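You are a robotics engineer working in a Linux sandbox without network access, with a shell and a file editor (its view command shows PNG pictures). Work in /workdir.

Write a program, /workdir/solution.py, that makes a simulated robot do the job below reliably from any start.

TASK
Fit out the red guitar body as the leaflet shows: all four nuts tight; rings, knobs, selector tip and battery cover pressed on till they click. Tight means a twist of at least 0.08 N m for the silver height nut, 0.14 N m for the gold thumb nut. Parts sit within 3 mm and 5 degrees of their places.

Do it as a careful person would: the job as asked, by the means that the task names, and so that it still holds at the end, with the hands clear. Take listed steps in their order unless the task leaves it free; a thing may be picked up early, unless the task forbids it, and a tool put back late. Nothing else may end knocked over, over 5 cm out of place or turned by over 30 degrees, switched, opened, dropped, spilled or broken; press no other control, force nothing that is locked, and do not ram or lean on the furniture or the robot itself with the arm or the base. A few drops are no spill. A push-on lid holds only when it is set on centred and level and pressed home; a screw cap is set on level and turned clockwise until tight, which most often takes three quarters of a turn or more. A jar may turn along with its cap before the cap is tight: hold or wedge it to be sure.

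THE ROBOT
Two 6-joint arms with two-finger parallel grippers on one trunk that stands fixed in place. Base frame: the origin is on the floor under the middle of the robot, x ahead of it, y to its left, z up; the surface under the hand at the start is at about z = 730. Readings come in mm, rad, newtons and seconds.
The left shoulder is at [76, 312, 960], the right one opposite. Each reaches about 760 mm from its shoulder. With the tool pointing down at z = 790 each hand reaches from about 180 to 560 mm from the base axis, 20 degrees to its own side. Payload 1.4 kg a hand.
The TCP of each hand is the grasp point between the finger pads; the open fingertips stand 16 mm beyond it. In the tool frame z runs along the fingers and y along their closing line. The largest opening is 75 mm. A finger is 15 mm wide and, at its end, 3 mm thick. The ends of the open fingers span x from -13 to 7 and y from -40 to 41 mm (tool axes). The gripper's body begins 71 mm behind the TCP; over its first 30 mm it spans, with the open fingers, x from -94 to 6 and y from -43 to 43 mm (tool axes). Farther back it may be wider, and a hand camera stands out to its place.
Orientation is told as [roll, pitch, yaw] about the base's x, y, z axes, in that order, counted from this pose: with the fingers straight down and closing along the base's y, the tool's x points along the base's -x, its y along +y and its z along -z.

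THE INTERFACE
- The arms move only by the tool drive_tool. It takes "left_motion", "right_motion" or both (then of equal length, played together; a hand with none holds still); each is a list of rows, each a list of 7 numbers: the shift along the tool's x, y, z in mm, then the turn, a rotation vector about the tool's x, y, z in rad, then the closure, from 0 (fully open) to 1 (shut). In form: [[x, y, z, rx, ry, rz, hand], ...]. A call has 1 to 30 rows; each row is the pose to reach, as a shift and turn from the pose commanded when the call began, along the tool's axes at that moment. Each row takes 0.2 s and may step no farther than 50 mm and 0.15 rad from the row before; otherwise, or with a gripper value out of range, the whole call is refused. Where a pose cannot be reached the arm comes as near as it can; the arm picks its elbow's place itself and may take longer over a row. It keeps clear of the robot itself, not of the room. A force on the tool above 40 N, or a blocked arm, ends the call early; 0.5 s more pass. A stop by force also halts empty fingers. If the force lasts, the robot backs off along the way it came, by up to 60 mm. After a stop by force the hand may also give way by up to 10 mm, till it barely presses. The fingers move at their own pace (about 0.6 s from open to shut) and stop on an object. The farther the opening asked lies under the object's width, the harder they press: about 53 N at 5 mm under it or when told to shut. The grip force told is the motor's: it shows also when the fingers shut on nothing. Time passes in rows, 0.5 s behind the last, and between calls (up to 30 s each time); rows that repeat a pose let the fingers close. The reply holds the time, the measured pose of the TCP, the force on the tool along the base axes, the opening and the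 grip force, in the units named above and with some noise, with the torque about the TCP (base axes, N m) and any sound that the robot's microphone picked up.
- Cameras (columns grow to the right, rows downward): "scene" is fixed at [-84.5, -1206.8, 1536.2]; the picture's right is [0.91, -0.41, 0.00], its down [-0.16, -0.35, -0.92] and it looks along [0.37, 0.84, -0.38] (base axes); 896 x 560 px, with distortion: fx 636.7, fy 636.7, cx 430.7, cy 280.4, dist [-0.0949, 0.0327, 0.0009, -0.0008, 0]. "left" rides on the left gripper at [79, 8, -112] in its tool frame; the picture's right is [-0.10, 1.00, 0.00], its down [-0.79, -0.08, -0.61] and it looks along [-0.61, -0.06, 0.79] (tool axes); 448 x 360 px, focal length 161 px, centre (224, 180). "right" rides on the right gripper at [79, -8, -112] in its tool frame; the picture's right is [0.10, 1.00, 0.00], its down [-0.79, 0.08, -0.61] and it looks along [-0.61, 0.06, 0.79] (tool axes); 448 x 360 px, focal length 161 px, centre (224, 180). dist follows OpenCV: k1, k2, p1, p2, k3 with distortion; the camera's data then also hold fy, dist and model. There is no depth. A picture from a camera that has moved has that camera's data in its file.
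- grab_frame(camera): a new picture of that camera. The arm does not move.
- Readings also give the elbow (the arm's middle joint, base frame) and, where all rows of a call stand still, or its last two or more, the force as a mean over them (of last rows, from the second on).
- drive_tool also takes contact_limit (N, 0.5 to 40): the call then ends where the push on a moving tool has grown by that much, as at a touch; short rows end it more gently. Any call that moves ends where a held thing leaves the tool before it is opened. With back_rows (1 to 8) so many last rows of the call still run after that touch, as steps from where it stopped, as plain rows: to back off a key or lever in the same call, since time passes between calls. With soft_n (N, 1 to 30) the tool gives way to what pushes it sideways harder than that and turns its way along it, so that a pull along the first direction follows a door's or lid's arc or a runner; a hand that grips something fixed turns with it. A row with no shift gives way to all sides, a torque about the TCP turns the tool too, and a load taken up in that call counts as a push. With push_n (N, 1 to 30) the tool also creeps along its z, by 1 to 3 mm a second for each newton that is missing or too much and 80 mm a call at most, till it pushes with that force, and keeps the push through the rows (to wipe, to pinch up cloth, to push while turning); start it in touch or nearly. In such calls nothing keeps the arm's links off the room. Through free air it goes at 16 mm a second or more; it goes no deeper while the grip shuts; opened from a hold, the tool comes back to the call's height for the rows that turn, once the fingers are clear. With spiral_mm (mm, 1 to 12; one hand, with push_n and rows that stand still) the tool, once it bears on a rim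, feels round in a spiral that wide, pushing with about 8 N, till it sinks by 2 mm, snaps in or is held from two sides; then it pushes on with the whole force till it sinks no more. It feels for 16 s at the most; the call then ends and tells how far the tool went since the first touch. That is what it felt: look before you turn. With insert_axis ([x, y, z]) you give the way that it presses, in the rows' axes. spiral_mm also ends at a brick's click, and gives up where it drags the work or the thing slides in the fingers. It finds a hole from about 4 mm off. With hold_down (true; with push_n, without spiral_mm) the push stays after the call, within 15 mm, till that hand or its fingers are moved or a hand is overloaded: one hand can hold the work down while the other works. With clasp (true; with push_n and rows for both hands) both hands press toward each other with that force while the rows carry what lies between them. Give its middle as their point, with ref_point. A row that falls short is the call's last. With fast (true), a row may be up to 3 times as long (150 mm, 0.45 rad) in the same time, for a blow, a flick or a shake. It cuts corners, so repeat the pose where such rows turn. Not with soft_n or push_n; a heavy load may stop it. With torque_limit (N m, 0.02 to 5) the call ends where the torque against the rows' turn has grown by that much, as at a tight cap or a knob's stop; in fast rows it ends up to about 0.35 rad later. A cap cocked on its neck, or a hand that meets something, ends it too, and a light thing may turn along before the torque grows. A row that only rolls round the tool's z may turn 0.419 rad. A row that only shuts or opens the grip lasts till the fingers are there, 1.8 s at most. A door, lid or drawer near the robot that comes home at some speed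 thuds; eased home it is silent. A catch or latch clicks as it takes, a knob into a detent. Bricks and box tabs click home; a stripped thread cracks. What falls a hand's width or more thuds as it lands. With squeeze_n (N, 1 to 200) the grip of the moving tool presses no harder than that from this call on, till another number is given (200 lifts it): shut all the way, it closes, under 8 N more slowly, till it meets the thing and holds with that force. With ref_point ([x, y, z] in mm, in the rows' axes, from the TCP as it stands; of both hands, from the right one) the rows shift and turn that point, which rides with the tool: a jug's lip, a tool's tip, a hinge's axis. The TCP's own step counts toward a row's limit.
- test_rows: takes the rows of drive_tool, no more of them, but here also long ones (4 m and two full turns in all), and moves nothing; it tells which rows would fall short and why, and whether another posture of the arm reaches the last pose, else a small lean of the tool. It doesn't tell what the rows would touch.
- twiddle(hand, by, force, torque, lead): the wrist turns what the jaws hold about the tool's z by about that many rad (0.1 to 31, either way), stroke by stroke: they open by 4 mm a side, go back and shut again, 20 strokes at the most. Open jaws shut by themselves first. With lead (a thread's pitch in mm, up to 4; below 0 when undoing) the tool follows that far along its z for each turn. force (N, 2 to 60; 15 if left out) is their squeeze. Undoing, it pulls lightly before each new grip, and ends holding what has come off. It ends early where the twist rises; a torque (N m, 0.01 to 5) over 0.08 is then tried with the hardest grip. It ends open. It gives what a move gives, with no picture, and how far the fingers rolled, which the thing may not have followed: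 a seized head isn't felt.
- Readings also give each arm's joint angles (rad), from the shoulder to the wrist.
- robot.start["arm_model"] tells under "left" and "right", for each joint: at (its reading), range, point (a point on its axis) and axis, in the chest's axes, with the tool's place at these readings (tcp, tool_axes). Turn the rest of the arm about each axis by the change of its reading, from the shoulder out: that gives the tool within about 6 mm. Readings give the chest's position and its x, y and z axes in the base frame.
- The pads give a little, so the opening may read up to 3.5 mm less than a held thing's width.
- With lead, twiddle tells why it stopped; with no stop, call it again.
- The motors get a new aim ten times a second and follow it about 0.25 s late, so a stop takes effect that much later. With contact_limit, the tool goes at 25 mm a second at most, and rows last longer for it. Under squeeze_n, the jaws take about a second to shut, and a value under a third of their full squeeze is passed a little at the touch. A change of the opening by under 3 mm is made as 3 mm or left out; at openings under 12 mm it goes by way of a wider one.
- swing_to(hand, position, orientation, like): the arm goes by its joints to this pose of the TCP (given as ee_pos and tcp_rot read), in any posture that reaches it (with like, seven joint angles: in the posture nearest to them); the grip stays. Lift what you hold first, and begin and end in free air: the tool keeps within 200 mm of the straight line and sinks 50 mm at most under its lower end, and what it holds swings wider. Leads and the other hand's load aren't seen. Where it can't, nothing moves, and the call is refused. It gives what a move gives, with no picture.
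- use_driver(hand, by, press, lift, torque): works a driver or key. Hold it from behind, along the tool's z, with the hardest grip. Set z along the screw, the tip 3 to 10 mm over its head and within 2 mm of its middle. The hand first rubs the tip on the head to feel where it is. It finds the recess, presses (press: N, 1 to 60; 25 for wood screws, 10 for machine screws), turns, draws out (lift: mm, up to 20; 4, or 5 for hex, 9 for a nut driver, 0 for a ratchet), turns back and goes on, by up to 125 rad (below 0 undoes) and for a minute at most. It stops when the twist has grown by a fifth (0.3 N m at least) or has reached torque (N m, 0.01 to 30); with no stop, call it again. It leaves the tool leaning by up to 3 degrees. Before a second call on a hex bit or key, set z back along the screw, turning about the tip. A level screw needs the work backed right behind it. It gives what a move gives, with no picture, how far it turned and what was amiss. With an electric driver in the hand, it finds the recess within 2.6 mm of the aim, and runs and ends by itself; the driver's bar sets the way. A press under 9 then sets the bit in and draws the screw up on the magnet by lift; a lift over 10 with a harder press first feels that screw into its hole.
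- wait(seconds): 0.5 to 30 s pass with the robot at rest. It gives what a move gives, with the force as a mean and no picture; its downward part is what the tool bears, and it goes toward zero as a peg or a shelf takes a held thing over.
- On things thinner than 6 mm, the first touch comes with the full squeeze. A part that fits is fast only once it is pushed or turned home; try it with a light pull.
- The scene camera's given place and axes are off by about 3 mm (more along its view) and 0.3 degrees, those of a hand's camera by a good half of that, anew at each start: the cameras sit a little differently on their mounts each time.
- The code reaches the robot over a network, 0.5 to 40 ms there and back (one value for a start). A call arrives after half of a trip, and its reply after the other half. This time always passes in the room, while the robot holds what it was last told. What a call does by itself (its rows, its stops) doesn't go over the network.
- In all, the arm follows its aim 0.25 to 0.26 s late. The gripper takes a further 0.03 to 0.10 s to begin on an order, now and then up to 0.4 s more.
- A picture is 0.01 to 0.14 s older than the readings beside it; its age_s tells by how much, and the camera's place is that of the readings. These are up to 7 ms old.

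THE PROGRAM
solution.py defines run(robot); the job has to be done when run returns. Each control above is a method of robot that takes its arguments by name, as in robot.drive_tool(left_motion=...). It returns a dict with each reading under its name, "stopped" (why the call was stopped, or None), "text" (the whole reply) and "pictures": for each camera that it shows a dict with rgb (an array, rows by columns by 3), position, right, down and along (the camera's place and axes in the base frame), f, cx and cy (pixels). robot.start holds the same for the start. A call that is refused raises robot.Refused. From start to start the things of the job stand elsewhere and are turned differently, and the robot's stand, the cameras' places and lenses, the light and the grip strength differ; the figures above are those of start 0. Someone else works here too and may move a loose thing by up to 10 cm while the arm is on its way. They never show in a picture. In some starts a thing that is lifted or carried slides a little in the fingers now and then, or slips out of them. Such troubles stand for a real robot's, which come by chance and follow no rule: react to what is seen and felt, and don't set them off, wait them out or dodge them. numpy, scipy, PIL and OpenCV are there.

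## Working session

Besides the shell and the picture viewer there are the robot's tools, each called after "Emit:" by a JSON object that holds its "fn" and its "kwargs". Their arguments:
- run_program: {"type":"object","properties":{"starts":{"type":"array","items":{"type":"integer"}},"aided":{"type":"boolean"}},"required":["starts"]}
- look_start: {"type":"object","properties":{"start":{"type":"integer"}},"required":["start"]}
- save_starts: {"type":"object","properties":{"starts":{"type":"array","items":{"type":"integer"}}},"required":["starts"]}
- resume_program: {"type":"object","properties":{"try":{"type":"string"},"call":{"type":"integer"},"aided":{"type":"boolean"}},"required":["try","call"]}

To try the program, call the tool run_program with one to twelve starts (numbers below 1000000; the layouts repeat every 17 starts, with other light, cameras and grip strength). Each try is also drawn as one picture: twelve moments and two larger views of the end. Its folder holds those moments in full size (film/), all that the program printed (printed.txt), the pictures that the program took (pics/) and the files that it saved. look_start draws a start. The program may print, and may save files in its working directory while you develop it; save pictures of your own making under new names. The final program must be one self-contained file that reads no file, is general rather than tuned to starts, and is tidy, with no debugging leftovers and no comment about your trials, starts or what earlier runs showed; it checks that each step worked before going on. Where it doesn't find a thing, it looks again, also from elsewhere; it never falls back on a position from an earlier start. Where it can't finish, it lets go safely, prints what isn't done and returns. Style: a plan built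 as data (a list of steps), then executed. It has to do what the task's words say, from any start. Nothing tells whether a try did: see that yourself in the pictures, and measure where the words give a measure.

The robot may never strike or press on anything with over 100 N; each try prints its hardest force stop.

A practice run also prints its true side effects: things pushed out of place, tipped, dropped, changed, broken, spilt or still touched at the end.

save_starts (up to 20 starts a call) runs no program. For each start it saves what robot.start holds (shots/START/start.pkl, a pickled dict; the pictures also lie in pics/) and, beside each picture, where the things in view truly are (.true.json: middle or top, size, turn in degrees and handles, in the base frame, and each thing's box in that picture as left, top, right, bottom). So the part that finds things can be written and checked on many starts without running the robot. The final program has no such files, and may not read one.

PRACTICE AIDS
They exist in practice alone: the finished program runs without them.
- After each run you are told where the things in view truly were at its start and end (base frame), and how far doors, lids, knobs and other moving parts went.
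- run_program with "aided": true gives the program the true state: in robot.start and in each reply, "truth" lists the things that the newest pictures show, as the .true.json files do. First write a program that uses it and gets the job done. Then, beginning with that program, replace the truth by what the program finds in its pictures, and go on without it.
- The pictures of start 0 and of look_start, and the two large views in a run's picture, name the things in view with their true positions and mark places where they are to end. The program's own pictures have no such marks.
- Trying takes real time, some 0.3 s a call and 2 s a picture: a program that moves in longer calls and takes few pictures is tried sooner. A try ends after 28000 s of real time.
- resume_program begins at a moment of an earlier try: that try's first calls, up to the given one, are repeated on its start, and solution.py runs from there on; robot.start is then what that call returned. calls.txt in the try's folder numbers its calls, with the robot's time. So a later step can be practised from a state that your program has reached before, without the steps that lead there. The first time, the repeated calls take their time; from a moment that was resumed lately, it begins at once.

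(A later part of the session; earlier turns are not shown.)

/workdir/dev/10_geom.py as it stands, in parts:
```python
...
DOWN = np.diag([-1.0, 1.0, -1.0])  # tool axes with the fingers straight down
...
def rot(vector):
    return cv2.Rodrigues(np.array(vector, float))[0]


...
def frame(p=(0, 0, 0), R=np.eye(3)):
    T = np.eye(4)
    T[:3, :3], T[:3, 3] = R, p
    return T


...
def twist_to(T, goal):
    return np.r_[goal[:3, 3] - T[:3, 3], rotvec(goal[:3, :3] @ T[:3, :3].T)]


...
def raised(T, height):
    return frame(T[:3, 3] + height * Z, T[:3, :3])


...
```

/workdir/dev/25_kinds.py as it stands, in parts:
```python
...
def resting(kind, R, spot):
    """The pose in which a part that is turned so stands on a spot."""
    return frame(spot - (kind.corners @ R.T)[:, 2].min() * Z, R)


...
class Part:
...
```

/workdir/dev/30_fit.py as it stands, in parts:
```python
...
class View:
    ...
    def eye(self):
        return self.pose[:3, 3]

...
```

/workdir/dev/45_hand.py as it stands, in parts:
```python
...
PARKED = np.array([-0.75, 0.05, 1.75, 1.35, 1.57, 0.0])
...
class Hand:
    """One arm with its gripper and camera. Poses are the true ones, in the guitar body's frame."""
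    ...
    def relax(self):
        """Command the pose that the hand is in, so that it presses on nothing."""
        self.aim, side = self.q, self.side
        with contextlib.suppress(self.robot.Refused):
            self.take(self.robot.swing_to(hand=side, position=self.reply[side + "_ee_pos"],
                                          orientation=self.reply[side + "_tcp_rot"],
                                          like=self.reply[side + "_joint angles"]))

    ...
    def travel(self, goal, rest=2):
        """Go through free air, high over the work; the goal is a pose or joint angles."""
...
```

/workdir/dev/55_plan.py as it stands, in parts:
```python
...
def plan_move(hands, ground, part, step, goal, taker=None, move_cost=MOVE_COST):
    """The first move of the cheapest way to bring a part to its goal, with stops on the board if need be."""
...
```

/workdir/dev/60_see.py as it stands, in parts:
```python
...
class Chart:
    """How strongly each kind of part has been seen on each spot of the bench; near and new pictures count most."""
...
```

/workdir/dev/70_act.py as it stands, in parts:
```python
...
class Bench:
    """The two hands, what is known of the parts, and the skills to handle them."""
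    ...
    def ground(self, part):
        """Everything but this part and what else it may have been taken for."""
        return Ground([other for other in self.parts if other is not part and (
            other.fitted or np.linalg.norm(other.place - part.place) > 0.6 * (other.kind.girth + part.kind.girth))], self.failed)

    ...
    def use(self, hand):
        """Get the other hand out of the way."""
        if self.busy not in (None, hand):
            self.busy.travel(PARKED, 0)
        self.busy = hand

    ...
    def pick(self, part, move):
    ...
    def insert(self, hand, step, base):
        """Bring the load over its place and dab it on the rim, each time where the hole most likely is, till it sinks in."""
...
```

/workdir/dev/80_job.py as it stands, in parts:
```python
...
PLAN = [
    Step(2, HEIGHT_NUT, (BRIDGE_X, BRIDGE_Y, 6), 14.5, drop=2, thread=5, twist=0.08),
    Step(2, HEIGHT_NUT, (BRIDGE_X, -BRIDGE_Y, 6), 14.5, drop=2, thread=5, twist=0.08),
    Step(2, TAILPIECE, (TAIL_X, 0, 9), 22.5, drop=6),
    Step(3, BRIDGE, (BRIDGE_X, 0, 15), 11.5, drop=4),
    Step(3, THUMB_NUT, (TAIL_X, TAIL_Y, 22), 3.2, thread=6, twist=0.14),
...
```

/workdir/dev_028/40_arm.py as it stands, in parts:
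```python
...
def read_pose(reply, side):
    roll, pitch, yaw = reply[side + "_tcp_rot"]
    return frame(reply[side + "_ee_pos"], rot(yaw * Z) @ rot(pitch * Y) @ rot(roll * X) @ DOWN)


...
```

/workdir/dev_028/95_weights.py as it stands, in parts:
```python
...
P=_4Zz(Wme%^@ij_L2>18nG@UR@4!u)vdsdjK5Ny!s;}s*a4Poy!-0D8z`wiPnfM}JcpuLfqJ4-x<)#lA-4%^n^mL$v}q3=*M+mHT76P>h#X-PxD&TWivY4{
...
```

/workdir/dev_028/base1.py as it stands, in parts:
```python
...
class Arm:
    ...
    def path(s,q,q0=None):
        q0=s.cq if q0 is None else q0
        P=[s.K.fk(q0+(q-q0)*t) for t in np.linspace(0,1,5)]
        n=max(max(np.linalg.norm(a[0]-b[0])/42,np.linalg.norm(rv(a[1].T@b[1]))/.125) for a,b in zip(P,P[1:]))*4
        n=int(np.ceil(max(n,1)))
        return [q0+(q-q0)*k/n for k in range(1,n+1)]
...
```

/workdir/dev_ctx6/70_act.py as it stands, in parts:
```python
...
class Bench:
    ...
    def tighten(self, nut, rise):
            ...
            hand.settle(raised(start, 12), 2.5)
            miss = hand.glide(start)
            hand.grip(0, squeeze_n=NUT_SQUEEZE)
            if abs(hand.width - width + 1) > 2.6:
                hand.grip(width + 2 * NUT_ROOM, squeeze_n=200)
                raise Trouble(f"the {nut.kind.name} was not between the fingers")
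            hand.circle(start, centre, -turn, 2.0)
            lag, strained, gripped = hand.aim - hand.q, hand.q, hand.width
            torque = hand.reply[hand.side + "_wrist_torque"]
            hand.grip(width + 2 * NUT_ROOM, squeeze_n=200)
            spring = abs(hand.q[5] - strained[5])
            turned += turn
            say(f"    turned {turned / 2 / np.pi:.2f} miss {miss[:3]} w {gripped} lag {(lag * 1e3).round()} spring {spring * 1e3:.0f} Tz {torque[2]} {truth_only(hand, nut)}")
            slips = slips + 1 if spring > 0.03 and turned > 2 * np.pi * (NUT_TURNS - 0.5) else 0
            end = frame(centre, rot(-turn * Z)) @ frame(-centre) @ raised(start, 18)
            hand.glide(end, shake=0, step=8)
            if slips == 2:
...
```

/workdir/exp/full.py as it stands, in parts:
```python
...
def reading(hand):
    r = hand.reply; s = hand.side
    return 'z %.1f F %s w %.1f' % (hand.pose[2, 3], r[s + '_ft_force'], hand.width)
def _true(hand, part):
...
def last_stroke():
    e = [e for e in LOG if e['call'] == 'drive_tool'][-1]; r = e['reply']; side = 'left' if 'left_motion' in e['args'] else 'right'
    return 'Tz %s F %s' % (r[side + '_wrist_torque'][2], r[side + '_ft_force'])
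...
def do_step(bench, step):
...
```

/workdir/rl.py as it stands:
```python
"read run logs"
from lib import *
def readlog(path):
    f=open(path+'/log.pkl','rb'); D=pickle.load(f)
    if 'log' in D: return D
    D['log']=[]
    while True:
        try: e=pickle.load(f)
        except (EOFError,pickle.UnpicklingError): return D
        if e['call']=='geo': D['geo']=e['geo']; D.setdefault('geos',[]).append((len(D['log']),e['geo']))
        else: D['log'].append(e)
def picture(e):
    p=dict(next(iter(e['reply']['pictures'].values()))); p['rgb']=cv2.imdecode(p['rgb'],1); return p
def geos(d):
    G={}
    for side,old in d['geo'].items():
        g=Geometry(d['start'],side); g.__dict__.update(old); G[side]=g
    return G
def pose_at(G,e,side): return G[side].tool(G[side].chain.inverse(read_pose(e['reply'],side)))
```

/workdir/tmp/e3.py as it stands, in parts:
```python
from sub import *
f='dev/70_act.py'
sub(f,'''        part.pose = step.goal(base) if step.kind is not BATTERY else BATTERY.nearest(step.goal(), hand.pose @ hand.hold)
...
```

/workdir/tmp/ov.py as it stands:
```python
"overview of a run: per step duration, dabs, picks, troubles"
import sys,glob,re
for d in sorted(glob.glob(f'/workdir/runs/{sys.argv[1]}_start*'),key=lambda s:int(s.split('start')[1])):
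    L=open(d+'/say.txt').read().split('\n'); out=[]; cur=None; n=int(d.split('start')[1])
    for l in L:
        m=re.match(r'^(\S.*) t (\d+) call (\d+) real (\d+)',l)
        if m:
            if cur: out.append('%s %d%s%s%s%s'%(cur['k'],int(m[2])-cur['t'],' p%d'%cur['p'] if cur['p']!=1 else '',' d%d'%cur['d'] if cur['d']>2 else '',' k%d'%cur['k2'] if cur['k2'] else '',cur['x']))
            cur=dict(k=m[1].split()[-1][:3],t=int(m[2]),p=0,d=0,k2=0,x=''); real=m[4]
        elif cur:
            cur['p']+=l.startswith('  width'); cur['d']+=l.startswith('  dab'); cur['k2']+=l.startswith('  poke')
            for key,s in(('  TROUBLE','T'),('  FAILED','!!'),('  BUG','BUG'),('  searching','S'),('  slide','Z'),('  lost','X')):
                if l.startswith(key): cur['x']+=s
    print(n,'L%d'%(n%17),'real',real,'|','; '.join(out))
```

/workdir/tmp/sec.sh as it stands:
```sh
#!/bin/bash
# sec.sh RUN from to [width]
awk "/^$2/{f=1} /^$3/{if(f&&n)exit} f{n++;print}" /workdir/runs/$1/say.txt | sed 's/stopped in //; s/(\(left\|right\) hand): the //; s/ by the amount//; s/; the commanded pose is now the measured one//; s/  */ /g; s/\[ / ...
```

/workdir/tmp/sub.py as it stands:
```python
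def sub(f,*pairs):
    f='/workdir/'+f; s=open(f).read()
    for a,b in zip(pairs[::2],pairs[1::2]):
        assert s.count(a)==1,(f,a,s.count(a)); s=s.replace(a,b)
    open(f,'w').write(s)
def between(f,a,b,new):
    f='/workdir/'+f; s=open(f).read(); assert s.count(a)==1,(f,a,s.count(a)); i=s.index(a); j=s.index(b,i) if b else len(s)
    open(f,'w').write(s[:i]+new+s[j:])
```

Emit:
{"fn": "run_program", "kwargs": {"starts": [119,120,121,122,124,125,126,127,128,129,130,131], "aided": true}}

```text
start 119: the program ran to its end; ended at 388 s after 190 calls; force stops 0; side effects: guitar wheel1 is still touched; picture: runs/029_start119/film.png
truly, at the start (base frame, mm): black guitar pickup middle [332.0, 353.0, 755.0], turned -177.0 degrees; silver guitar pickup middle [409.0, 438.0, 743.0], turned 92.0 degrees; silver guitar bridge middle [599.0, 220.0, 747.0], turned -90.0 degrees; gold tailpiece middle [346.0, -18.0, 748.0], turned -7.0 degrees; silver control plate middle [375.0, -382.0, 758.0], turned 134.0 degrees; pickup selector middle [353.0, -203.0, 763.0], turned -30.0 degrees; blue preamp battery middle [486.0, -418.0, 750.0], turned -76.0 degrees; cream pickup ring middle [628.0, 413.0, 746.0], turned 149.0 degrees; cream pickup ring middle [658.0, 287.0, 747.0], turned 76.0 degrees; silver height nut middle [518.0, 433.0, 734.0], turned 175.0 degrees; gold thumb nut middle [522.0, 346.0, 748.0], turned -32.0 degrees; silver height nut middle [387.0, 263.0, 746.0], turned -177.0 degrees; gold thumb nut middle [351.0, 221.0, 748.0], turned 82.0 degrees; black control knob middle [541.0, -206.0, 750.0], turned 105.0 degrees; black control knob middle [637.0, -293.0, 750.0], turned -141.0 degrees; orange selector tip middle [439.0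, -293.0, 748.0], turned 162.0 degrees
truly, at the end (base frame, mm): black guitar pickup middle [332.0, 353.0, 755.0], turned -177.0 degrees; silver guitar pickup middle [409.0, 438.0, 743.0], turned 92.0 degrees; silver guitar bridge middle [599.0, 220.0, 747.0], turned -90.0 degrees; gold tailpiece middle [346.0, -18.0, 748.0], turned -7.0 degrees; silver control plate middle [375.0, -382.0, 758.0], turned 134.0 degrees; pickup selector middle [353.0, -203.0, 763.0], turned -30.0 degrees; blue preamp battery middle [486.0, -418.0, 750.0], turned -76.0 degrees; cream pickup ring middle [628.0, 413.0, 746.0], turned 149.0 degrees; cream pickup ring middle [658.0, 287.0, 747.0], turned 76.0 degrees; silver height nut middle [553.0, 72.0, 789.0], turned -9.0 degrees; silver height nut middle [479.0, 73.0, 789.0], turned 77.0 degrees; gold thumb nut middle [351.0, 221.0, 748.0], turned 82.0 degrees; black control knob middle [541.0, -206.0, 750.0], turned 105.0 degrees; black control knob middle [637.0, -293.0, 750.0], turned -141.0 degrees; orange selector tip middle [439.0, -293.0, 748.0], turned 162.0 degrees; black battery cover middle [628.0, -414.0, 751.0], turned 72.0 degrees
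BUG height nut
BUG height nut
CRASH

start 120: the program ran to its end; ended at 356 s after 166 calls; force stops 0; side effects: guitar wheel1 is still touched; picture: runs/029_start120/film.png
truly, at the start (base frame, mm): black guitar pickup middle [387.0, 88.0, 755.0], turned -69.0 degrees; silver guitar pickup middle [536.0, 245.0, 755.0], turned -90.0 degrees; silver guitar bridge middle [472.0, 364.0, 747.0], turned -13.0 degrees; gold tailpiece middle [467.0, 236.0, 748.0], turned -173.0 degrees; silver control plate middle [650.0, -394.0, 758.0], turned 47.0 degrees; pickup selector middle [724.0, -306.0, 751.0], turned 132.0 degrees; blue preamp battery middle [564.0, -319.0, 750.0], turned -15.0 degrees; cream pickup ring middle [716.0, 362.0, 743.0], turned 112.0 degrees; cream pickup ring middle [649.0, 245.0, 746.0], turned -90.0 degrees; silver height nut middle [619.0, 326.0, 746.0], turned 2.0 degrees; gold thumb nut middle [371.0, 172.0, 741.0], turned -163.0 degrees; silver height nut middle [371.0, 250.0, 734.0], turned -74.0 degrees; gold thumb nut middle [403.0, 323.0, 748.0], turned -104.0 degrees; black control knob middle [396.0, -443.0, 750.0], turned 161.0 degrees; black control knob middle [400.0, -129.0, 750.0], turned 28.0 degrees; orange selector tip middle [349.0, -351.0, 736.0], turned 113.0 degrees
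truly, at the end (base frame, mm): black guitar pickup middle [387.0, 88.0, 755.0], turned -69.0 degrees; silver guitar pickup middle [536.0, 245.0, 755.0], turned -90.0 degrees; silver guitar bridge middle [472.0, 364.0, 747.0], turned -13.0 degrees; gold tailpiece middle [467.0, 236.0, 748.0], turned -173.0 degrees; silver control plate middle [650.0, -394.0, 758.0], turned 47.0 degrees; pickup selector middle [724.0, -306.0, 751.0], turned 132.0 degrees; blue preamp battery middle [564.0, -319.0, 750.0], turned -15.0 degrees; cream pickup ring middle [716.0, 362.0, 743.0], turned 112.0 degrees; cream pickup ring middle [649.0, 245.0, 746.0], turned -90.0 degrees; silver height nut middle [602.0, 23.0, 789.0], turned -121.0 degrees; gold thumb nut middle [371.0, 172.0, 741.0], turned -163.0 degrees; silver height nut middle [528.0, 23.0, 789.0], turned -108.0 degrees; gold thumb nut middle [431.0, 276.0, 748.0], turned -104.0 degrees; black control knob middle [396.0, -443.0, 750.0], turned 161.0 degrees; black control knob middle [400.0, -129.0, 750.0], turned 28.0 degrees; orange selector tip middle [349.0, -351.0, 736.0], turned 113.0 degrees
BUG height nut
BUG height nut
CRASH

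start 121: the program ran to its end; ended at 294 s after 157 calls; force stops 0; side effects: guitar wheel0 is still touched; picture: runs/029_start121/film.png
truly, at the start (base frame, mm): black guitar pickup middle [544.0, 452.0, 755.0], turned 59.0 degrees; silver guitar pickup middle [455.0, 427.0, 755.0], turned -26.0 degrees; silver guitar bridge middle [677.0, 251.0, 747.0], turned -69.0 degrees; gold tailpiece middle [536.0, 272.0, 748.0], turned -90.0 degrees; silver control plate middle [713.0, -279.0, 755.0], turned -177.0 degrees; pickup selector middle [516.0, -334.0, 763.0], turned 160.0 degrees; blue preamp battery middle [371.0, -173.0, 746.0], turned -112.0 degrees; cream pickup ring middle [644.0, 447.0, 746.0], turned -153.0 degrees; cream pickup ring middle [604.0, 339.0, 746.0], turned -103.0 degrees; silver height nut middle [359.0, 433.0, 734.0], turned 29.0 degrees; gold thumb nut middle [368.0, 176.0, 740.0], turned 86.0 degrees; gold thumb nut middle [366.0, 339.0, 740.0], turned -86.0 degrees; black control knob middle [402.0, 113.0, 750.0], turned 131.0 degrees; black control knob middle [547.0, -238.0, 750.0], turned -28.0 degrees; orange selector tip middle [430.0, -206.0, 748.0], turned 58.0 degrees; black battery cover middle [413.0, -337.0, 751.0], turned -63.0 degrees
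truly, at the end (base frame, mm): black guitar pickup middle [544.0, 452.0, 755.0], turned 59.0 degrees; silver guitar pickup middle [455.0, 427.0, 755.0], turned -26.0 degrees; silver guitar bridge middle [677.0, 251.0, 747.0], turned -69.0 degrees; gold tailpiece middle [536.0, 272.0, 748.0], turned -90.0 degrees; silver control plate middle [713.0, -279.0, 755.0], turned -177.0 degrees; pickup selector middle [516.0, -334.0, 763.0], turned 160.0 degrees; blue preamp battery middle [371.0, -173.0, 746.0], turned -112.0 degrees; cream pickup ring middle [644.0, 447.0, 746.0], turned -153.0 degrees; cream pickup ring middle [604.0, 339.0, 746.0], turned -103.0 degrees; silver height nut middle [529.0, 123.0, 789.0], turned -7.0 degrees; gold thumb nut middle [368.0, 176.0, 740.0], turned 86.0 degrees; silver height nut middle [603.0, 123.0, 789.0], turned 142.0 degrees; gold thumb nut middle [366.0, 339.0, 740.0], turned -86.0 degrees; black control knob middle [402.0, 113.0, 750.0], turned 131.0 degrees; black control knob middle [547.0, -238.0, 750.0], turned -28.0 degrees; orange selector tip middle [430.0, -206.0, 748.0], turned 58.0 degrees
BUG height nut
BUG height nut
CRASH

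start 122: the program ran to its end; ended at 448 s after 224 calls; force stops 0; side effects: guitar wheel1 is still touched; picture: runs/029_start122/film.png
truly, at the start (base frame, mm): black guitar pickup middle [508.0, 421.0, 754.0], turned 25.0 degrees; silver guitar pickup middle [495.0, 287.0, 755.0], turned 169.0 degrees; silver guitar bridge middle [599.0, 220.0, 747.0], turned -90.0 degrees; gold tailpiece middle [332.0, 183.0, 748.0], turned -161.0 degrees; silver control plate middle [680.0, -289.0, 754.0], turned -25.0 degrees; pickup selector middle [554.0, -284.0, 763.0], turned 1.0 degrees; blue preamp battery middle [617.0, -225.0, 750.0], turned -49.0 degrees; cream pickup ring middle [668.0, 384.0, 745.0], turned -115.0 degrees; cream pickup ring middle [599.0, 295.0, 746.0], turned -90.0 degrees; silver height nut middle [383.0, 403.0, 746.0], turned -70.0 degrees; gold thumb nut middle [314.0, 267.0, 740.0], turned -84.0 degrees; silver height nut middle [368.0, 296.0, 746.0], turned 31.0 degrees; gold thumb nut middle [435.0, 240.0, 748.0], turned 96.0 degrees; black control knob middle [499.0, -212.0, 750.0], turned -70.0 degrees; black control knob middle [339.0, -291.0, 750.0], turned -179.0 degrees; orange selector tip middle [604.0, -388.0, 748.0], turned -28.0 degrees
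truly, at the end (base frame, mm): black guitar pickup middle [508.0, 421.0, 754.0], turned 25.0 degrees; silver guitar pickup middle [495.0, 287.0, 755.0], turned 169.0 degrees; silver guitar bridge middle [599.0, 220.0, 747.0], turned -90.0 degrees; gold tailpiece middle [332.0, 183.0, 748.0], turned -161.0 degrees; silver control plate middle [680.0, -289.0, 754.0], turned -25.0 degrees; pickup selector middle [554.0, -284.0, 763.0], turned 1.0 degrees; blue preamp battery middle [617.0, -225.0, 750.0], turned -49.0 degrees; cream pickup ring middle [668.0, 384.0, 745.0], turned -115.0 degrees; cream pickup ring middle [599.0, 295.0, 746.0], turned -90.0 degrees; silver height nut middle [553.0, 73.0, 789.0], turned 140.0 degrees; gold thumb nut middle [314.0, 267.0, 740.0], turned -84.0 degrees; silver height nut middle [479.0, 73.0, 789.0], turned 57.0 degrees; gold thumb nut middle [435.0, 240.0, 748.0], turned 96.0 degrees; black control knob middle [499.0, -212.0, 750.0], turned -70.0 degrees; black control knob middle [339.0, -291.0, 750.0], turned -179.0 degrees; orange selector tip middle [604.0, -388.0, 748.0], turned -28.0 degrees
BUG height nut
BUG height nut
CRASH

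start 124: the program ran to its end; ended at 339 s after 174 calls; force stops 0; side effects: guitar wheel1 is still touched; picture: runs/029_start124/film.png
truly, at the start (base frame, mm): black guitar pickup middle [455.0, 432.0, 751.0], turned 158.0 degrees; silver guitar pickup middle [562.0, 293.0, 755.0], turned -88.0 degrees; silver guitar bridge middle [599.0, 220.0, 747.0], turned -90.0 degrees; gold tailpiece middle [420.0, 211.0, 748.0], turned 71.0 degrees; silver control plate middle [639.0, -251.0, 758.0], turned 17.0 degrees; pickup selector middle [627.0, -418.0, 763.0], turned -157.0 degrees; blue preamp battery middle [373.0, -375.0, 750.0], turned 53.0 degrees; cream pickup ring middle [605.0, 425.0, 743.0], turned -82.0 degrees; cream pickup ring middle [678.0, 293.0, 747.0], turned -61.0 degrees; silver height nut middle [395.0, 269.0, 746.0], turned -89.0 degrees; gold thumb nut middle [311.0, 209.0, 736.0], turned -11.0 degrees; silver height nut middle [347.0, 280.0, 746.0], turned -33.0 degrees; gold thumb nut middle [313.0, 353.0, 740.0], turned -74.0 degrees; black control knob middle [428.0, -230.0, 750.0], turned -136.0 degrees; black control knob middle [437.0, -330.0, 750.0], turned -24.0 degrees; orange selector tip middle [482.0, -375.0, 748.0], turned 75.0 degrees
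truly, at the end (base frame, mm): black guitar pickup middle [455.0, 432.0, 751.0], turned 158.0 degrees; silver guitar pickup middle [562.0, 293.0, 755.0], turned -88.0 degrees; silver guitar bridge middle [599.0, 220.0, 747.0], turned -90.0 degrees; gold tailpiece middle [420.0, 211.0, 748.0], turned 71.0 degrees; silver control plate middle [639.0, -251.0, 758.0], turned 17.0 degrees; blue preamp battery middle [373.0, -375.0, 750.0], turned 53.0 degrees; cream pickup ring middle [605.0, 425.0, 743.0], turned -82.0 degrees; cream pickup ring middle [678.0, 293.0, 747.0], turned -61.0 degrees; silver height nut middle [552.0, 73.0, 789.0], turned 145.0 degrees; gold thumb nut middle [311.0, 209.0, 736.0], turned -11.0 degrees; silver height nut middle [478.0, 73.0, 789.0], turned 137.0 degrees; gold thumb nut middle [313.0, 353.0, 740.0], turned -74.0 degrees; black control knob middle [428.0, -230.0, 750.0], turned -136.0 degrees; black control knob middle [437.0, -330.0, 750.0], turned -24.0 degrees; orange selector tip middle [482.0, -375.0, 748.0], turned 75.0 degrees; black battery cover middle [543.0, -240.0, 751.0], turned 2.0 degrees
BUG height nut
BUG height nut
CRASH

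start 125: the program ran to its end; ended at 345 s after 188 calls; force stops 0; side effects: guitar wheel0 is still touched; picture: runs/029_start125/film.png
truly, at the start (base frame, mm): black guitar pickup middle [483.0, 253.0, 755.0], turned 89.0 degrees; silver guitar pickup middle [364.0, 387.0, 749.0], turned -80.0 degrees; silver guitar bridge middle [471.0, 330.0, 747.0], turned 55.0 degrees; gold tailpiece middle [319.0, -93.0, 745.0], turned 162.0 degrees; silver control plate middle [675.0, -368.0, 754.0], turned -167.0 degrees; pickup selector middle [467.0, -364.0, 763.0], turned 36.0 degrees; blue preamp battery middle [544.0, -354.0, 750.0], turned 104.0 degrees; cream pickup ring middle [671.0, 342.0, 743.0], turned 69.0 degrees; cream pickup ring middle [642.0, 240.0, 746.0], turned -115.0 degrees; silver height nut middle [409.0, 147.0, 746.0], turned -85.0 degrees; gold thumb nut middle [352.0, 110.0, 748.0], turned -155.0 degrees; silver height nut middle [345.0, 318.0, 746.0], turned -169.0 degrees; gold thumb nut middle [344.0, 274.0, 748.0], turned -50.0 degrees; black control knob middle [413.0, -271.0, 750.0], turned 20.0 degrees; black control knob middle [622.0, -263.0, 750.0], turned 67.0 degrees; orange selector tip middle [467.0, -435.0, 748.0], turned 89.0 degrees
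truly, at the end (base frame, mm): black guitar pickup middle [483.0, 253.0, 755.0], turned 89.0 degrees; silver guitar pickup middle [364.0, 387.0, 749.0], turned -80.0 degrees; silver guitar bridge middle [471.0, 330.0, 747.0], turned 55.0 degrees; gold tailpiece middle [319.0, -93.0, 745.0], turned 162.0 degrees; silver control plate middle [675.0, -368.0, 754.0], turned -167.0 degrees; pickup selector middle [467.0, -364.0, 763.0], turned 36.0 degrees; blue preamp battery middle [544.0, -354.0, 750.0], turned 104.0 degrees; cream pickup ring middle [671.0, 342.0, 743.0], turned 69.0 degrees; cream pickup ring middle [642.0, 240.0, 746.0], turned -115.0 degrees; silver height nut middle [479.0, 22.0, 789.0], turned 103.0 degrees; gold thumb nut middle [352.0, 110.0, 748.0], turned -155.0 degrees; silver height nut middle [553.0, 23.0, 789.0], turned -113.0 degrees; gold thumb nut middle [344.0, 274.0, 748.0], turned -50.0 degrees; black control knob middle [413.0, -271.0, 750.0], turned 20.0 degrees; black control knob middle [622.0, -263.0, 750.0], turned 67.0 degrees; orange selector tip middle [467.0, -435.0, 748.0], turned 89.0 degrees
BUG height nut
BUG height nut
CRASH

start 126: the program ran to its end; ended at 414 s after 190 calls; force stops 0; side effects: guitar wheel0 is still touched; picture: runs/029_start126/film.png
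truly, at the start (base frame, mm): black guitar pickup middle [554.0, 408.0, 755.0], turned -172.0 degrees; silver guitar pickup middle [462.0, 446.0, 749.0], turned 90.0 degrees; silver guitar bridge middle [411.0, 151.0, 747.0], turned 175.0 degrees; gold tailpiece middle [371.0, 245.0, 736.0], turned 0.0 degrees; silver control plate middle [483.0, -437.0, 754.0], turned 42.0 degrees; pickup selector middle [584.0, -324.0, 763.0], turned -161.0 degrees; blue preamp battery middle [421.0, -239.0, 750.0], turned 176.0 degrees; cream pickup ring middle [630.0, 412.0, 746.0], turned -159.0 degrees; cream pickup ring middle [701.0, 289.0, 747.0], turned 75.0 degrees; silver height nut middle [677.0, 202.0, 746.0], turned 154.0 degrees; gold thumb nut middle [588.0, 220.0, 748.0], turned -108.0 degrees; silver height nut middle [420.0, 304.0, 746.0], turned -147.0 degrees; gold thumb nut middle [366.0, 337.0, 740.0], turned -81.0 degrees; black control knob middle [722.0, -256.0, 740.0], turned -104.0 degrees; black control knob middle [534.0, -345.0, 750.0], turned 89.0 degrees; orange selector tip middle [406.0, -184.0, 748.0], turned 63.0 degrees
truly, at the end (base frame, mm): black guitar pickup middle [554.0, 408.0, 755.0], turned -172.0 degrees; silver guitar pickup middle [462.0, 446.0, 749.0], turned 90.0 degrees; silver guitar bridge middle [411.0, 151.0, 747.0], turned 175.0 degrees; gold tailpiece middle [371.0, 245.0, 736.0], turned 0.0 degrees; silver control plate middle [483.0, -437.0, 754.0], turned 42.0 degrees; pickup selector middle [584.0, -324.0, 763.0], turned -161.0 degrees; blue preamp battery middle [421.0, -239.0, 750.0], turned 176.0 degrees; cream pickup ring middle [630.0, 412.0, 746.0], turned -159.0 degrees; cream pickup ring middle [701.0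, 289.0, 747.0], turned 75.0 degrees; silver height nut middle [528.0, 73.0, 789.0], turned 22.0 degrees; gold thumb nut middle [588.0, 220.0, 748.0], turned -108.0 degrees; silver height nut middle [602.0, 73.0, 789.0], turned 83.0 degrees; black control knob middle [722.0, -256.0, 740.0], turned -104.0 degrees; black control knob middle [534.0, -345.0, 750.0], turned 89.0 degrees; orange selector tip middle [406.0, -184.0, 748.0], turned 63.0 degrees; black battery cover middle [445.0, -327.0, 751.0], turned -178.0 degrees
BUG height nut
BUG height nut
CRASH

start 127: the program ran to its end; ended at 423 s after 203 calls; force stops 0; side effects: guitar wheel0 is still touched; picture: runs/029_start127/film.png
truly, at the start (base frame, mm): black guitar pickup middle [520.0, 479.0, 751.0], turned 122.0 degrees; silver guitar pickup middle [536.0, 345.0, 755.0], turned -90.0 degrees; silver guitar bridge middle [649.0, 270.0, 747.0], turned -90.0 degrees; gold tailpiece middle [441.0, 244.0, 748.0], turned -86.0 degrees; silver control plate middle [687.0, -295.0, 758.0], turned -122.0 degrees; pickup selector middle [399.0, -171.0, 763.0], turned -154.0 degrees; blue preamp battery middle [394.0, -302.0, 750.0], turned -24.0 degrees; cream pickup ring middle [682.0, 462.0, 746.0], turned -57.0 degrees; cream pickup ring middle [436.0, 399.0, 746.0], turned -9.0 degrees; silver height nut middle [441.0, 285.0, 746.0], turned -158.0 degrees; gold thumb nut middle [369.0, 331.0, 736.0], turned 30.0 degrees; silver height nut middle [374.0, 443.0, 740.0], turned 30.0 degrees; gold thumb nut middle [362.0, 214.0, 736.0], turned 178.0 degrees; black control knob middle [469.0, -355.0, 750.0], turned 3.0 degrees; orange selector tip middle [568.0, -284.0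, 748.0], turned 152.0 degrees; black battery cover middle [608.0, -194.0, 751.0], turned -159.0 degrees
truly, at the end (base frame, mm): black guitar pickup middle [520.0, 479.0, 751.0], turned 122.0 degrees; silver guitar pickup middle [536.0, 345.0, 755.0], turned -90.0 degrees; silver guitar bridge middle [649.0, 270.0, 747.0], turned -90.0 degrees; gold tailpiece middle [441.0, 244.0, 748.0], turned -86.0 degrees; silver control plate middle [687.0, -295.0, 758.0], turned -122.0 degrees; pickup selector middle [399.0, -171.0, 763.0], turned -154.0 degrees; blue preamp battery middle [394.0, -302.0, 750.0], turned -24.0 degrees; cream pickup ring middle [436.0, 399.0, 746.0], turned -9.0 degrees; silver height nut middle [529.0, 123.0, 789.0], turned 67.0 degrees; gold thumb nut middle [369.0, 331.0, 736.0], turned 30.0 degrees; silver height nut middle [603.0, 123.0, 789.0], turned 174.0 degrees; gold thumb nut middle [362.0, 214.0, 736.0], turned 178.0 degrees; black control knob middle [469.0, -355.0, 750.0], turned 3.0 degrees; black control knob middle [730.0, -198.0, 738.0], turned -89.0 degrees; orange selector tip middle [568.0, -284.0, 748.0], turned 152.0 degrees; black battery cover middle [608.0, -194.0, 751.0], turned -159.0 degrees
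BUG height nut
BUG height nut
CRASH

start 128: the program ran to its end; ended at 273 s after 156 calls; force stops 0; side effects: guitar wheel1 is still touched; picture: runs/029_start128/film.png
truly, at the start (base frame, mm): black guitar pickup middle [436.0, 425.0, 755.0], turned -90.0 degrees; silver guitar pickup middle [439.0, 356.0, 755.0], turned -123.0 degrees; silver guitar bridge middle [505.0, 451.0, 747.0], turned -16.0 degrees; gold tailpiece middle [295.0, 455.0, 748.0], turned 21.0 degrees; silver control plate middle [615.0, -261.0, 754.0], turned 120.0 degrees; pickup selector middle [579.0, -341.0, 763.0], turned 171.0 degrees; blue preamp battery middle [455.0, -304.0, 750.0], turned 83.0 degrees; cream pickup ring middle [629.0, 475.0, 742.0], turned -103.0 degrees; cream pickup ring middle [604.0, 371.0, 747.0], turned -128.0 degrees; silver height nut middle [282.0, 169.0, 746.0], turned -36.0 degrees; gold thumb nut middle [263.0, 77.0, 740.0], turned -82.0 degrees; silver height nut middle [435.0, 273.0, 746.0], turned -15.0 degrees; gold thumb nut middle [623.0, 240.0, 736.0], turned 94.0 degrees; black control knob middle [337.0, -161.0, 750.0], turned 9.0 degrees; black control knob middle [492.0, -206.0, 750.0], turned 88.0 degrees; orange selector tip middle [455.0, -225.0, 748.0], turned 124.0 degrees
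truly, at the end (base frame, mm): silver guitar pickup middle [439.0, 356.0, 755.0], turned -123.0 degrees; gold tailpiece middle [295.0, 455.0, 748.0], turned 21.0 degrees; silver control plate middle [615.0, -261.0, 754.0], turned 120.0 degrees; pickup selector middle [579.0, -341.0, 763.0], turned 171.0 degrees; blue preamp battery middle [455.0, -304.0, 750.0], turned 83.0 degrees; silver height nut middle [503.0, 123.0, 789.0], turned 162.0 degrees; gold thumb nut middle [263.0, 77.0, 740.0], turned -82.0 degrees; silver height nut middle [429.0, 123.0, 789.0], turned 6.0 degrees; gold thumb nut middle [623.0, 240.0, 736.0], turned 94.0 degrees; black control knob middle [337.0, -161.0, 750.0], turned 9.0 degrees; black control knob middle [492.0, -206.0, 750.0], turned 88.0 degrees; orange selector tip middle [455.0, -225.0, 748.0], turned 124.0 degrees; black battery cover middle [405.0, -381.0, 748.0], turned 8.0 degrees; red travel guitar body middle [467.0, 42.0, 773.0], turned -90.0 degrees; travel guitar work board middle [446.0, 40.0, 746.0], turned -90.0 degrees; travel guitar leaflet middle [794.0, 42.0, 863.0], turned -80.0 degrees
BUG height nut
BUG height nut
CRASH

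start 129: the program ran to its end; ended at 397 s after 187 calls; force stops 0; side effects: guitar wheel0 is still touched; picture: runs/029_start129/film.png
truly, at the start (base frame, mm): black guitar pickup middle [559.0, 250.0, 755.0], turned -2.0 degrees; silver guitar pickup middle [522.0, 180.0, 755.0], turned 87.0 degrees; silver guitar bridge middle [658.0, 129.0, 747.0], turned 89.0 degrees; gold tailpiece middle [389.0, 155.0, 748.0], turned -25.0 degrees; silver control plate middle [543.0, -543.0, 754.0], turned -148.0 degrees; pickup selector middle [444.0, -473.0, 763.0], turned -42.0 degrees; blue preamp battery middle [390.0, -342.0, 750.0], turned -14.0 degrees; cream pickup ring middle [700.0, 330.0, 742.0], turned -11.0 degrees; cream pickup ring middle [649.0, 195.0, 746.0], turned -90.0 degrees; silver height nut middle [563.0, 111.0, 746.0], turned -86.0 degrees; gold thumb nut middle [383.0, 274.0, 748.0], turned -19.0 degrees; silver height nut middle [436.0, 322.0, 740.0], turned -11.0 degrees; gold thumb nut middle [407.0, 65.0, 748.0], turned -10.0 degrees; black control knob middle [705.0, -367.0, 750.0], turned -32.0 degrees; black control knob middle [567.0, -423.0, 750.0], turned 134.0 degrees; orange selector tip middle [402.0, -236.0, 748.0], turned 68.0 degrees
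truly, at the end (base frame, mm): black guitar pickup middle [559.0, 250.0, 755.0], turned -2.0 degrees; silver guitar pickup middle [522.0, 180.0, 755.0], turned 87.0 degrees; silver guitar bridge middle [658.0, 129.0, 747.0], turned 89.0 degrees; gold tailpiece middle [389.0, 155.0, 748.0], turned -25.0 degrees; silver control plate middle [543.0, -543.0, 754.0], turned -148.0 degrees; pickup selector middle [444.0, -473.0, 763.0], turned -42.0 degrees; blue preamp battery middle [390.0, -342.0, 750.0], turned -14.0 degrees; cream pickup ring middle [700.0, 330.0, 742.0], turned -11.0 degrees; cream pickup ring middle [649.0, 195.0, 746.0], turned -90.0 degrees; silver height nut middle [528.0, -27.0, 789.0], turned 157.0 degrees; gold thumb nut middle [383.0, 274.0, 748.0], turned -19.0 degrees; silver height nut middle [602.0, -27.0, 789.0], turned 161.0 degrees; gold thumb nut middle [407.0, 65.0, 748.0], turned -10.0 degrees; black control knob middle [705.0, -367.0, 750.0], turned -32.0 degrees; black control knob middle [567.0, -423.0, 750.0], turned 134.0 degrees; orange selector tip middle [402.0, -236.0, 748.0], turned 68.0 degrees
BUG height nut
BUG height nut
CRASH

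start 130: the program ran to its end; ended at 419 s after 188 calls; force stops 0; side effects: guitar wheel0 is still touched; picture: runs/029_start130/film.png
truly, at the start (base frame, mm): black guitar pickup middle [458.0, 269.0, 755.0], turned 174.0 degrees; silver guitar pickup middle [370.0, 135.0, 752.0], turned 17.0 degrees; silver guitar bridge middle [676.0, 155.0, 747.0], turned 69.0 degrees; gold tailpiece middle [530.0, 240.0, 748.0], turned 167.0 degrees; silver control plate middle [638.0, -480.0, 758.0], turned -21.0 degrees; pickup selector middle [400.0, -130.0, 763.0], turned 88.0 degrees; blue preamp battery middle [375.0, -276.0, 748.0], turned -150.0 degrees; cream pickup ring middle [440.0, 377.0, 743.0], turned 54.0 degrees; cream pickup ring middle [674.0, 231.0, 746.0], turned -80.0 degrees; silver height nut middle [537.0, 153.0, 746.0], turned -133.0 degrees; gold thumb nut middle [363.0, -41.0, 736.0], turned -118.0 degrees; silver height nut middle [394.0, 287.0, 746.0], turned -134.0 degrees; gold thumb nut middle [361.0, 58.0, 736.0], turned 95.0 degrees; black control knob middle [404.0, -62.0, 750.0], turned -98.0 degrees; black control knob middle [406.0, -358.0, 750.0], turned 82.0 degrees; orange selector tip middle [560.0, -319.0, 748.0], turned 75.0 degrees
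truly, at the end (base frame, mm): black guitar pickup middle [458.0, 269.0, 755.0], turned 174.0 degrees; silver guitar pickup middle [370.0, 135.0, 752.0], turned 17.0 degrees; silver guitar bridge middle [676.0, 155.0, 747.0], turned 69.0 degrees; gold tailpiece middle [530.0, 240.0, 748.0], turned 167.0 degrees; silver control plate middle [638.0, -480.0, 758.0], turned -21.0 degrees; pickup selector middle [400.0, -130.0, 763.0], turned 88.0 degrees; blue preamp battery middle [375.0, -276.0, 748.0], turned -150.0 degrees; cream pickup ring middle [440.0, 377.0, 743.0], turned 54.0 degrees; cream pickup ring middle [674.0, 231.0, 746.0], turned -80.0 degrees; silver height nut middle [529.0, 22.0, 789.0], turned -133.0 degrees; silver height nut middle [603.0, 23.0, 789.0], turned 85.0 degrees; black control knob middle [406.0, -358.0, 750.0], turned 82.0 degrees; orange selector tip middle [560.0, -319.0, 748.0], turned 75.0 degrees; black battery cover middle [476.0, -476.0, 751.0], turned -82.0 degrees; red travel guitar body middle [567.0, -59.0, 773.0], turned -90.0 degrees; travel guitar work board middle [546.0, -60.0, 746.0], turned -90.0 degrees
BUG height nut
BUG height nut
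CRASH

start 131: the program ran to its end; ended at 316 s after 169 calls; force stops 0; side effects: guitar wheel1 is still touched; picture: runs/029_start131/film.png
truly, at the start (base frame, mm): black guitar pickup middle [288.0, 274.0, 755.0], turned -114.0 degrees; silver guitar pickup middle [455.0, 396.0, 755.0], turned -5.0 degrees; silver guitar bridge middle [565.0, 223.0, 747.0], turned -102.0 degrees; gold tailpiece middle [436.0, 222.0, 748.0], turned -90.0 degrees; silver control plate middle [437.0, -341.0, 758.0], turned 99.0 degrees; pickup selector middle [263.0, 16.0, 751.0], turned -22.0 degrees; blue preamp battery middle [288.0, -114.0, 750.0], turned 21.0 degrees; cream pickup ring middle [592.0, 433.0, 741.0], turned 89.0 degrees; cream pickup ring middle [573.0, 286.0, 746.0], turned 93.0 degrees; silver height nut middle [401.0, 388.0, 746.0], turned -109.0 degrees; gold thumb nut middle [330.0, 367.0, 748.0], turned -114.0 degrees; silver height nut middle [296.0, 433.0, 734.0], turned -65.0 degrees; gold thumb nut middle [475.0, 316.0, 748.0], turned -63.0 degrees; black control knob middle [297.0, -396.0, 750.0], turned -10.0 degrees; black control knob middle [576.0, -395.0, 750.0], turned 77.0 degrees; orange selector tip middle [382.0, -231.0, 748.0], turned -114.0 degrees
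truly, at the end (base frame, mm): black guitar pickup middle [288.0, 274.0, 755.0], turned -114.0 degrees; silver guitar bridge middle [565.0, 223.0, 747.0], turned -102.0 degrees; gold tailpiece middle [436.0, 222.0, 748.0], turned -90.0 degrees; silver control plate middle [437.0, -341.0, 758.0], turned 99.0 degrees; pickup selector middle [263.0, 16.0, 751.0], turned -22.0 degrees; blue preamp battery middle [288.0, -114.0, 750.0], turned 21.0 degrees; cream pickup ring middle [592.0, 433.0, 741.0], turned 89.0 degrees; cream pickup ring middle [573.0, 286.0, 746.0], turned 93.0 degrees; silver height nut middle [503.0, 73.0, 789.0], turned 41.0 degrees; gold thumb nut middle [330.0, 367.0, 748.0], turned -114.0 degrees; silver height nut middle [429.0, 73.0, 789.0], turned -109.0 degrees; black control knob middle [297.0, -396.0, 750.0], turned -10.0 degrees; black control knob middle [576.0, -395.0, 750.0], turned 77.0 degrees; orange selector tip middle [382.0, -231.0, 748.0], turned -114.0 degrees; black battery cover middle [318.0, -253.0, 751.0], turned -77.0 degrees; red travel guitar body middle [467.0, -8.0, 773.0], turned -90.0 degrees
BUG height nut
BUG height nut
CRASH
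```

```bash
cd /workdir; grep -m1 -A16 "BUG" runs/029_start119/say.txt | cut -c1-200; tail -2 tmp/net4.log; cat tmp/cap.log | tail -4; python3 tmp/ov.py 029
```

```text
  BUG Traceback (most recent call last):
  File "solution.py", line 3258, in do_step
    try: return _do_step(bench, step)
                ~~~~~~~~^^^^^^^^^^^^^
  File "solution.py", line 2315, in do_step
    bench.tighten(part, step)
    ~~~~~~~~~~~~~^^^^^^^^^^^^
  File "solution.py", line 2223, in tighten
    made, firm = self.stroke(hand, nut, start, arc, step.twist, firm_grips)
                 ~~~~~~~~~~~^^^^^^^^^^^^^^^^^^^^^^^^^^^^^^^^^^^^^^^^^^^^^^^
  File "solution.py", line 2252, in stroke
    nut.twists += [felt] * (free > 1.4)
                  ~~~~~~~^~~~~~~~~~~~~~
TypeError: can't multiply sequence by non-int of type 'numpy.bool'

height nut t 300 call 149 real 405 cpu 58
  seen [1.0] [0.74] [-269.6 -129.4  -32. ] T0 err [ 0.  -0.3  0. ] trueT 0
1000 78s loss 0.2544 up 0.156 [0.98 0.73 0.41 0.68 0.54 0.79 0.84 0.59 0.46 0.61 0.63 0.38 0.29 0.56]
5000 536s loss 0.2601 up 0.118 [0.98 0.67 0.32 0.44 0.56 0.63 0.7  0.74 0.75 0.61 0.62 0.55 0.28 0.55]
028_start97 90
FAILED selector
The guitar is fitted out.
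028_start91 121
119 L0 real 460 | nut 163 d3BUG; nut 88BUG
120 L1 real 499 | nut 114BUG; nut 105BUG
121 L2 real 403 | nut 97BUG; nut 65BUG
122 L3 real 343 | nut 200 d6BUG; nut 114 d3BUG
124 L5 real 422 | nut 126BUG; nut 81BUG
125 L6 real 321 | nut 130 p2TBUG; nut 81BUG
126 L7 real 532 | nut 147BUG; nut 132BUG
127 L8 real 543 | nut 214 p2 d3BUG; nut 69BUG
128 L9 real 273 | nut 71BUG; nut 66BUG
129 L10 real 511 | nut 161 p2BUG; nut 100BUG
130 L11 real 521 | nut 186BUG; nut 97BUG
131 L12 real 277 | nut 94BUG; nut 87BUG
```

```bash
cd /workdir && python3 - <<'E'
import sys; sys.path.insert(0,'tmp')
from sub import *
sub('dev/70_act.py','''            nut.twists += [felt] * (free > 1.4)
''','''            if free > 1.4:
                nut.twists.append(felt)
''')
E
cat > tmp/smoke.py <<'E'
"runs the fitting code against a perfect arm"
from rl import *
import lib
d=readlog('/workdir/runs/029_start119'); G=geos(d)
class R:
    start=d['start']; truth=None
    class Refused(Exception): pass
    def __init__(s): s.T={k:read_pose(s.start,k) for k in G}; s.w={k:75. for k in G}; s.rows=s.calls=0; s.tq=0; s.heard=None; s.part=20
    def rep(s):
        r={'stopped':None,'text':'','heard':s.heard}; s.heard=None; s.calls+=1
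        for k,T in s.T.items(): r.update({k+'_ee_pos':T[:3,3].tolist(),k+'_tcp_rot':Rotation.from_matrix(T[:3,:3]@DOWN).as_euler('xyz').tolist(),k+'_width':s.w[k],k+'_joint angles':[0]*7,k+'_ft_force':[0,0,0],k+'_wrist_torque':[0,0,s.tq() if s.tq else 0.]})
        return r
    def drive_tool(s,**kw):
        k='left' if 'left_motion' in kw else 'right'; rows=np.array(kw[k+'_motion']); P=[np.eye(4)]+[frame(r[:3],rot(r[3:6])) for r in rows]
        m=np.array([twist_to(a,b) for a,b in zip(P,P[1:])]); assert np.linalg.norm(m[:,:3],axis=1).max()<50 and np.linalg.norm(m[:,3:],axis=1).max()<.15
        s.T[k]=s.T[k]@P[-1]; s.rows+=len(rows); s.w[k]=max(s.part-1.3,75*(1-rows[-1,6])); return s.rep()
    def swing_to(s,**kw): return s.rep()
lib.last_stop=lib.truth_only=lib.against_truth=lambda *a:''
r=R(); b=Bench(r)
for h in b.hands: h.geometry.__dict__.update({k:v for k,v in G[h.side].__dict__.items() if k!='chain'}); h.ground=b.bare; h.travel(PARKED,0)
b.look=b.look_at_body=lambda h:None; b.refit_load=lambda *a:0.; b.refit_base=lambda h,v,p:p.pose; b.inspect=lambda p,home:home
press=Hand.press
def press2(h,*a): r.heard='snap'; press(h,*a)
Hand.press=press2
def fetch(step,goal):
    part=Part(step.kind,resting(step.kind,np.eye(3),np.array([-200.,-130,-36]))); b.parts.append(part)
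    m=plan_move(b.hands,b.ground(part),part,step,goal,None,1e3); b.use(m.hand); m.hand.travel(raised(m.tool,40)); r.part=m.width
    b.chart=Chart(b.bare,m.hand.geometry.body); b.pick(part,m); return m.hand
b.fetch=fetch
for step in PLAN:
    n=r.rows,r.calls; r.tq=lambda:.5 if step.thread and b.parts[-1].turned>37.7 else 0.
    b.recover=lambda:1/0; do_step(b,step); print(step.kind.name,r.rows-n[0],r.calls-n[1],flush=True)
E
time ./r.sh tmp/smoke.py 2>&1 | tail -22
```

```text
height nut 1470 176
height nut 1224 139
tailpiece 105 14
bridge 92 13
Traceback (most recent call last):
lib.Trouble: the thumb nut did not go in

During handling of the above exception, another exception occurred:

Traceback (most recent call last):
  File "/workdir/tmp/smoke.py", line 32, in <module>
    b.recover=lambda:1/0; do_step(b,step); print(step.kind.name,r.rows-n[0],r.calls-n[1],flush=True)
                          ~~~~~~~^^^^^^^^
  File "/workdir/tmp/smoke.py", line 32, in <lambda>
    b.recover=lambda:1/0; do_step(b,step); print(step.kind.name,r.rows-n[0],r.calls-n[1],flush=True)
                     ~^~
ZeroDivisionError: division by zero
real	0m15.582s
user	0m10.250s
sys	0m0.530s
```

```bash
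cd /workdir && tmp/sec.sh 029_start122 "height nut t" "zzz" 130 | head -32; tmp/sec.sh 029_start125 "height nut t" "zzz" 150 | head -14;  tmp/sec.sh 029_start130 "height nut t" "zzz" 150 | head -20
```

```text
height nut t 134 call 89 real 125 cpu 17
 seen [1.33] [0.85] [-410. -133.4 -32. ] T0 err [-0.4 -0.3 0. ] trueT 0
 plan 6.6 take 1.7 onward 3.9 stops 0
 seen [1.32, -0.2] [0.84, 0.53] [-410.1 -133.4 -32. ] T0 err [-0.5 -0.3 0. ] trueT 0
 left tilt 15 final True opening 38 miss [-0.2 0.5 -0. ]
 width 17.7 of 20.0
 load 0.65 found 28/20 value 0.74 gain -0.06 moved 0.7 err [0.3 -1.5 -0.2] trueT 0
 fitting at tilt 14 lift 0.0
 load 0.61 found 27/27 value -0.35 gain 0.10 moved 0.5 err [-0.6 0.4 -0. ] trueT 0
 load 0.59 found 27/26 value 0.25 gain 0.08 moved 0.0 err [-0.4 0.2 0. ] trueT 0
 dab 0 aim [0. 0.] top 14.5 landed [0.4 0.8 16. ] now [1.3 0.4 15.9]
 load 0.59 found 26/25 value -0.31 gain 0.08 moved 0.2 err [0.1 0.4 -0.6] trueT 1
 dab 1 aim [-0.5 -0.2] top 15.9 landed [-2.1 -0.3 16. ] now [-1.4 0.1 15.8]
 load 0.59 found 27/26 value -0.31 gain 0.09 moved 0.1 err [-0.5 0.5 0.2] trueT 0
 dab 2 aim [0. -0.5] top 15.9 landed [-0.3 -0.2 18.1] now [0.4 -1.6 16.2]
 load 0.59 found 27/27 value 0.01 gain 0.07 moved 0.1 err [0.2 0.2 -0.6] trueT 1
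 dab 3 aim [1.2 -0.5] top 16.2 landed [2.2 -0.2 16. ] now [2. 0.1 16. ]
 load 0.62 found 28/25 value -0.26 gain 0.04 moved 0.1 err [-0.1 -0.1 -0.2] trueT 1
 dab 4 aim [0.5 -0.8] top 16.2 landed [0.2 -1.5 16.4] now [0.1 -1.3 16.3]
 load 0.60 found 27/27 value -0.22 gain 0.08 moved 0.1 err [-0.7 -0.4 -0.1] trueT 0
 dab 5 aim [-1. 0.8] top 16.3 landed [-0.7 0.1 14.4] now [-1.3 -0.2 4.1]
 sink left 0.0 z 25.4 F [9.6, -2.6, 1.4] w 17.7
 inspect 0.66/0.69 found 27/29 like 0.77 off [-0.3 0.2 -0. 0. 0. 0. ] true [-79.7 36.9 11. ] yaw -114.0 T 0
 strokes left tilt 30 turn 105
 miss [0.4 -0.5 -1.6] w 18.6 true [-79.7 36.9 11. ] yaw -114.0 T 0
 turned 0.22 twist 0.07 of 0.31 w 18.6 off [-1.2 -0.1 -1.9 0.1 0. 0.7]
 turned 0.29 twist 0.09 of 0.31 w 18.6 off [-1.1 0.1 -2. 0.1 0.3 0.5]
 BUG Traceback (most recent call last):
 File "solution.py", line 3258, in do_step
 try: return _do_step(bench, step)
 ~~~~~~~~^^^^^^^^^^^^^
 File "solution.py", line 2315, in do_step
height nut t 134 call 89 real 143 cpu 18
 seen [1.27] [0.83] [-375.5 -171.1 -32. ] T0 err [-0.8 0. 0. ] trueT 0
 plan 7.1 take 1.7 onward 4.3 stops 0
 seen [1.24, 1.12] [0.82, 0.81] [-375. -171.2 -32. ] T0 err [-0.4 -0.1 0. ] trueT 0
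 left tilt 15 final True opening 38 miss [0.4 1.4 0.5]
 width 18.2 of 20.0
 load 0.66 found 30/26 value -0.04 gain 0.05 moved 0.3 err [-0.8 -0.7 -0.1] trueT 0
 TROUBLE the height nut can't be brought to its place in this hold | 
 load 0.67 found 30/22 value -0.25 gain 0.06 moved 0.2 err [-0.6 -0.4 0.8] trueT 1
 put at [-366. -96. -36.] tilt 15 slant 0 lift 0.0 miss [-0.3 0.9 0.7]
 seen [1.1] [0.8] [-366.5 -94.3 -32. ] T0 err [-0.9 -0.2 0. ] trueT 0
 plan 7.1 take 1.7 onward 4.3 stops 0
 seen [1.11, 1.09] [0.8, 0.82] [-366.5 -94.3 -32. ] T0 err [-0.9 -0.2 0. ] trueT 0
 left tilt 15 final True opening 38 miss [-0.1 1.2 0.5]
height nut t 136 call 89 real 125 cpu 19
 seen [1.24] [0.77] [-343.9 -172.8 -32. ] T0 err [-0.2 -0.7 0. ] trueT 0
 plan 10.6 take 1.7 onward 6.8 stops 63
 seen [1.21, -1.42] [0.79, 0.18] [-343.8 -173.5 -32. ] T0 err [52.8 -22.4 0. ] trueT 0
 seen [-0.13] [0.37] [-327.9 -131. -27.4] T31 err [68.7 20.1 4.6] trueT 0
 seen [1.27] [0.85] [-396.2 -151.8 -32. ] T0 err [0.4 -0.7 0. ] trueT 0
 plan 10.7 take 1.7 onward 6.8 stops 63
 seen [1.23, 1.12] [0.84, 0.87] [-396.7 -151.3 -32. ] T0 err [-0.1 -0.2 0. ] trueT 0
 left tilt 38 final True opening 38 miss [-0.5 1.7 -0.3]
 width 17.3 of 20.0
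 load 0.83 found 35/21 value -0.18 gain 0.10 moved 0.7 err [-1. 0.2 0.4] trueT 0
 fitting at tilt 38 lift 0.0
 load 0.82 found 35/18 value -0.44 gain 0.08 moved 0.3 err [-0.1 1.1 0.3] trueT 1
 load 0.85 found 37/10 value -0.23 gain 0.05 moved 0.1 err [0.3 1.1 -0.6] trueT 0
 dab 0 aim [0. 0.] top 14.5 landed [-0. -0.2 8.4] now [-0. -0.2 8.4]
 sink left -0.7 z 23.0 F [-0.8, 0.1, 0.3] w 17.3
 inspect 0.61/0.62 found 33/34 like 0.17 off [0. -0.1 -0.1 0. 0. -0. ] true [-79.7 35.9 11. ] yaw -179.0 T 0
 strokes left tilt 45 turn 90
 miss [-0.1 0.1 -1.4] w 18.0 true [-79.7 36.9 11. ] yaw -180.0 T 0
 turned 0.22 twist 0.10 of 0.31 w 17.7 off [-2.9 1.5 -1.9 -0.4 0.4 1.1]
```

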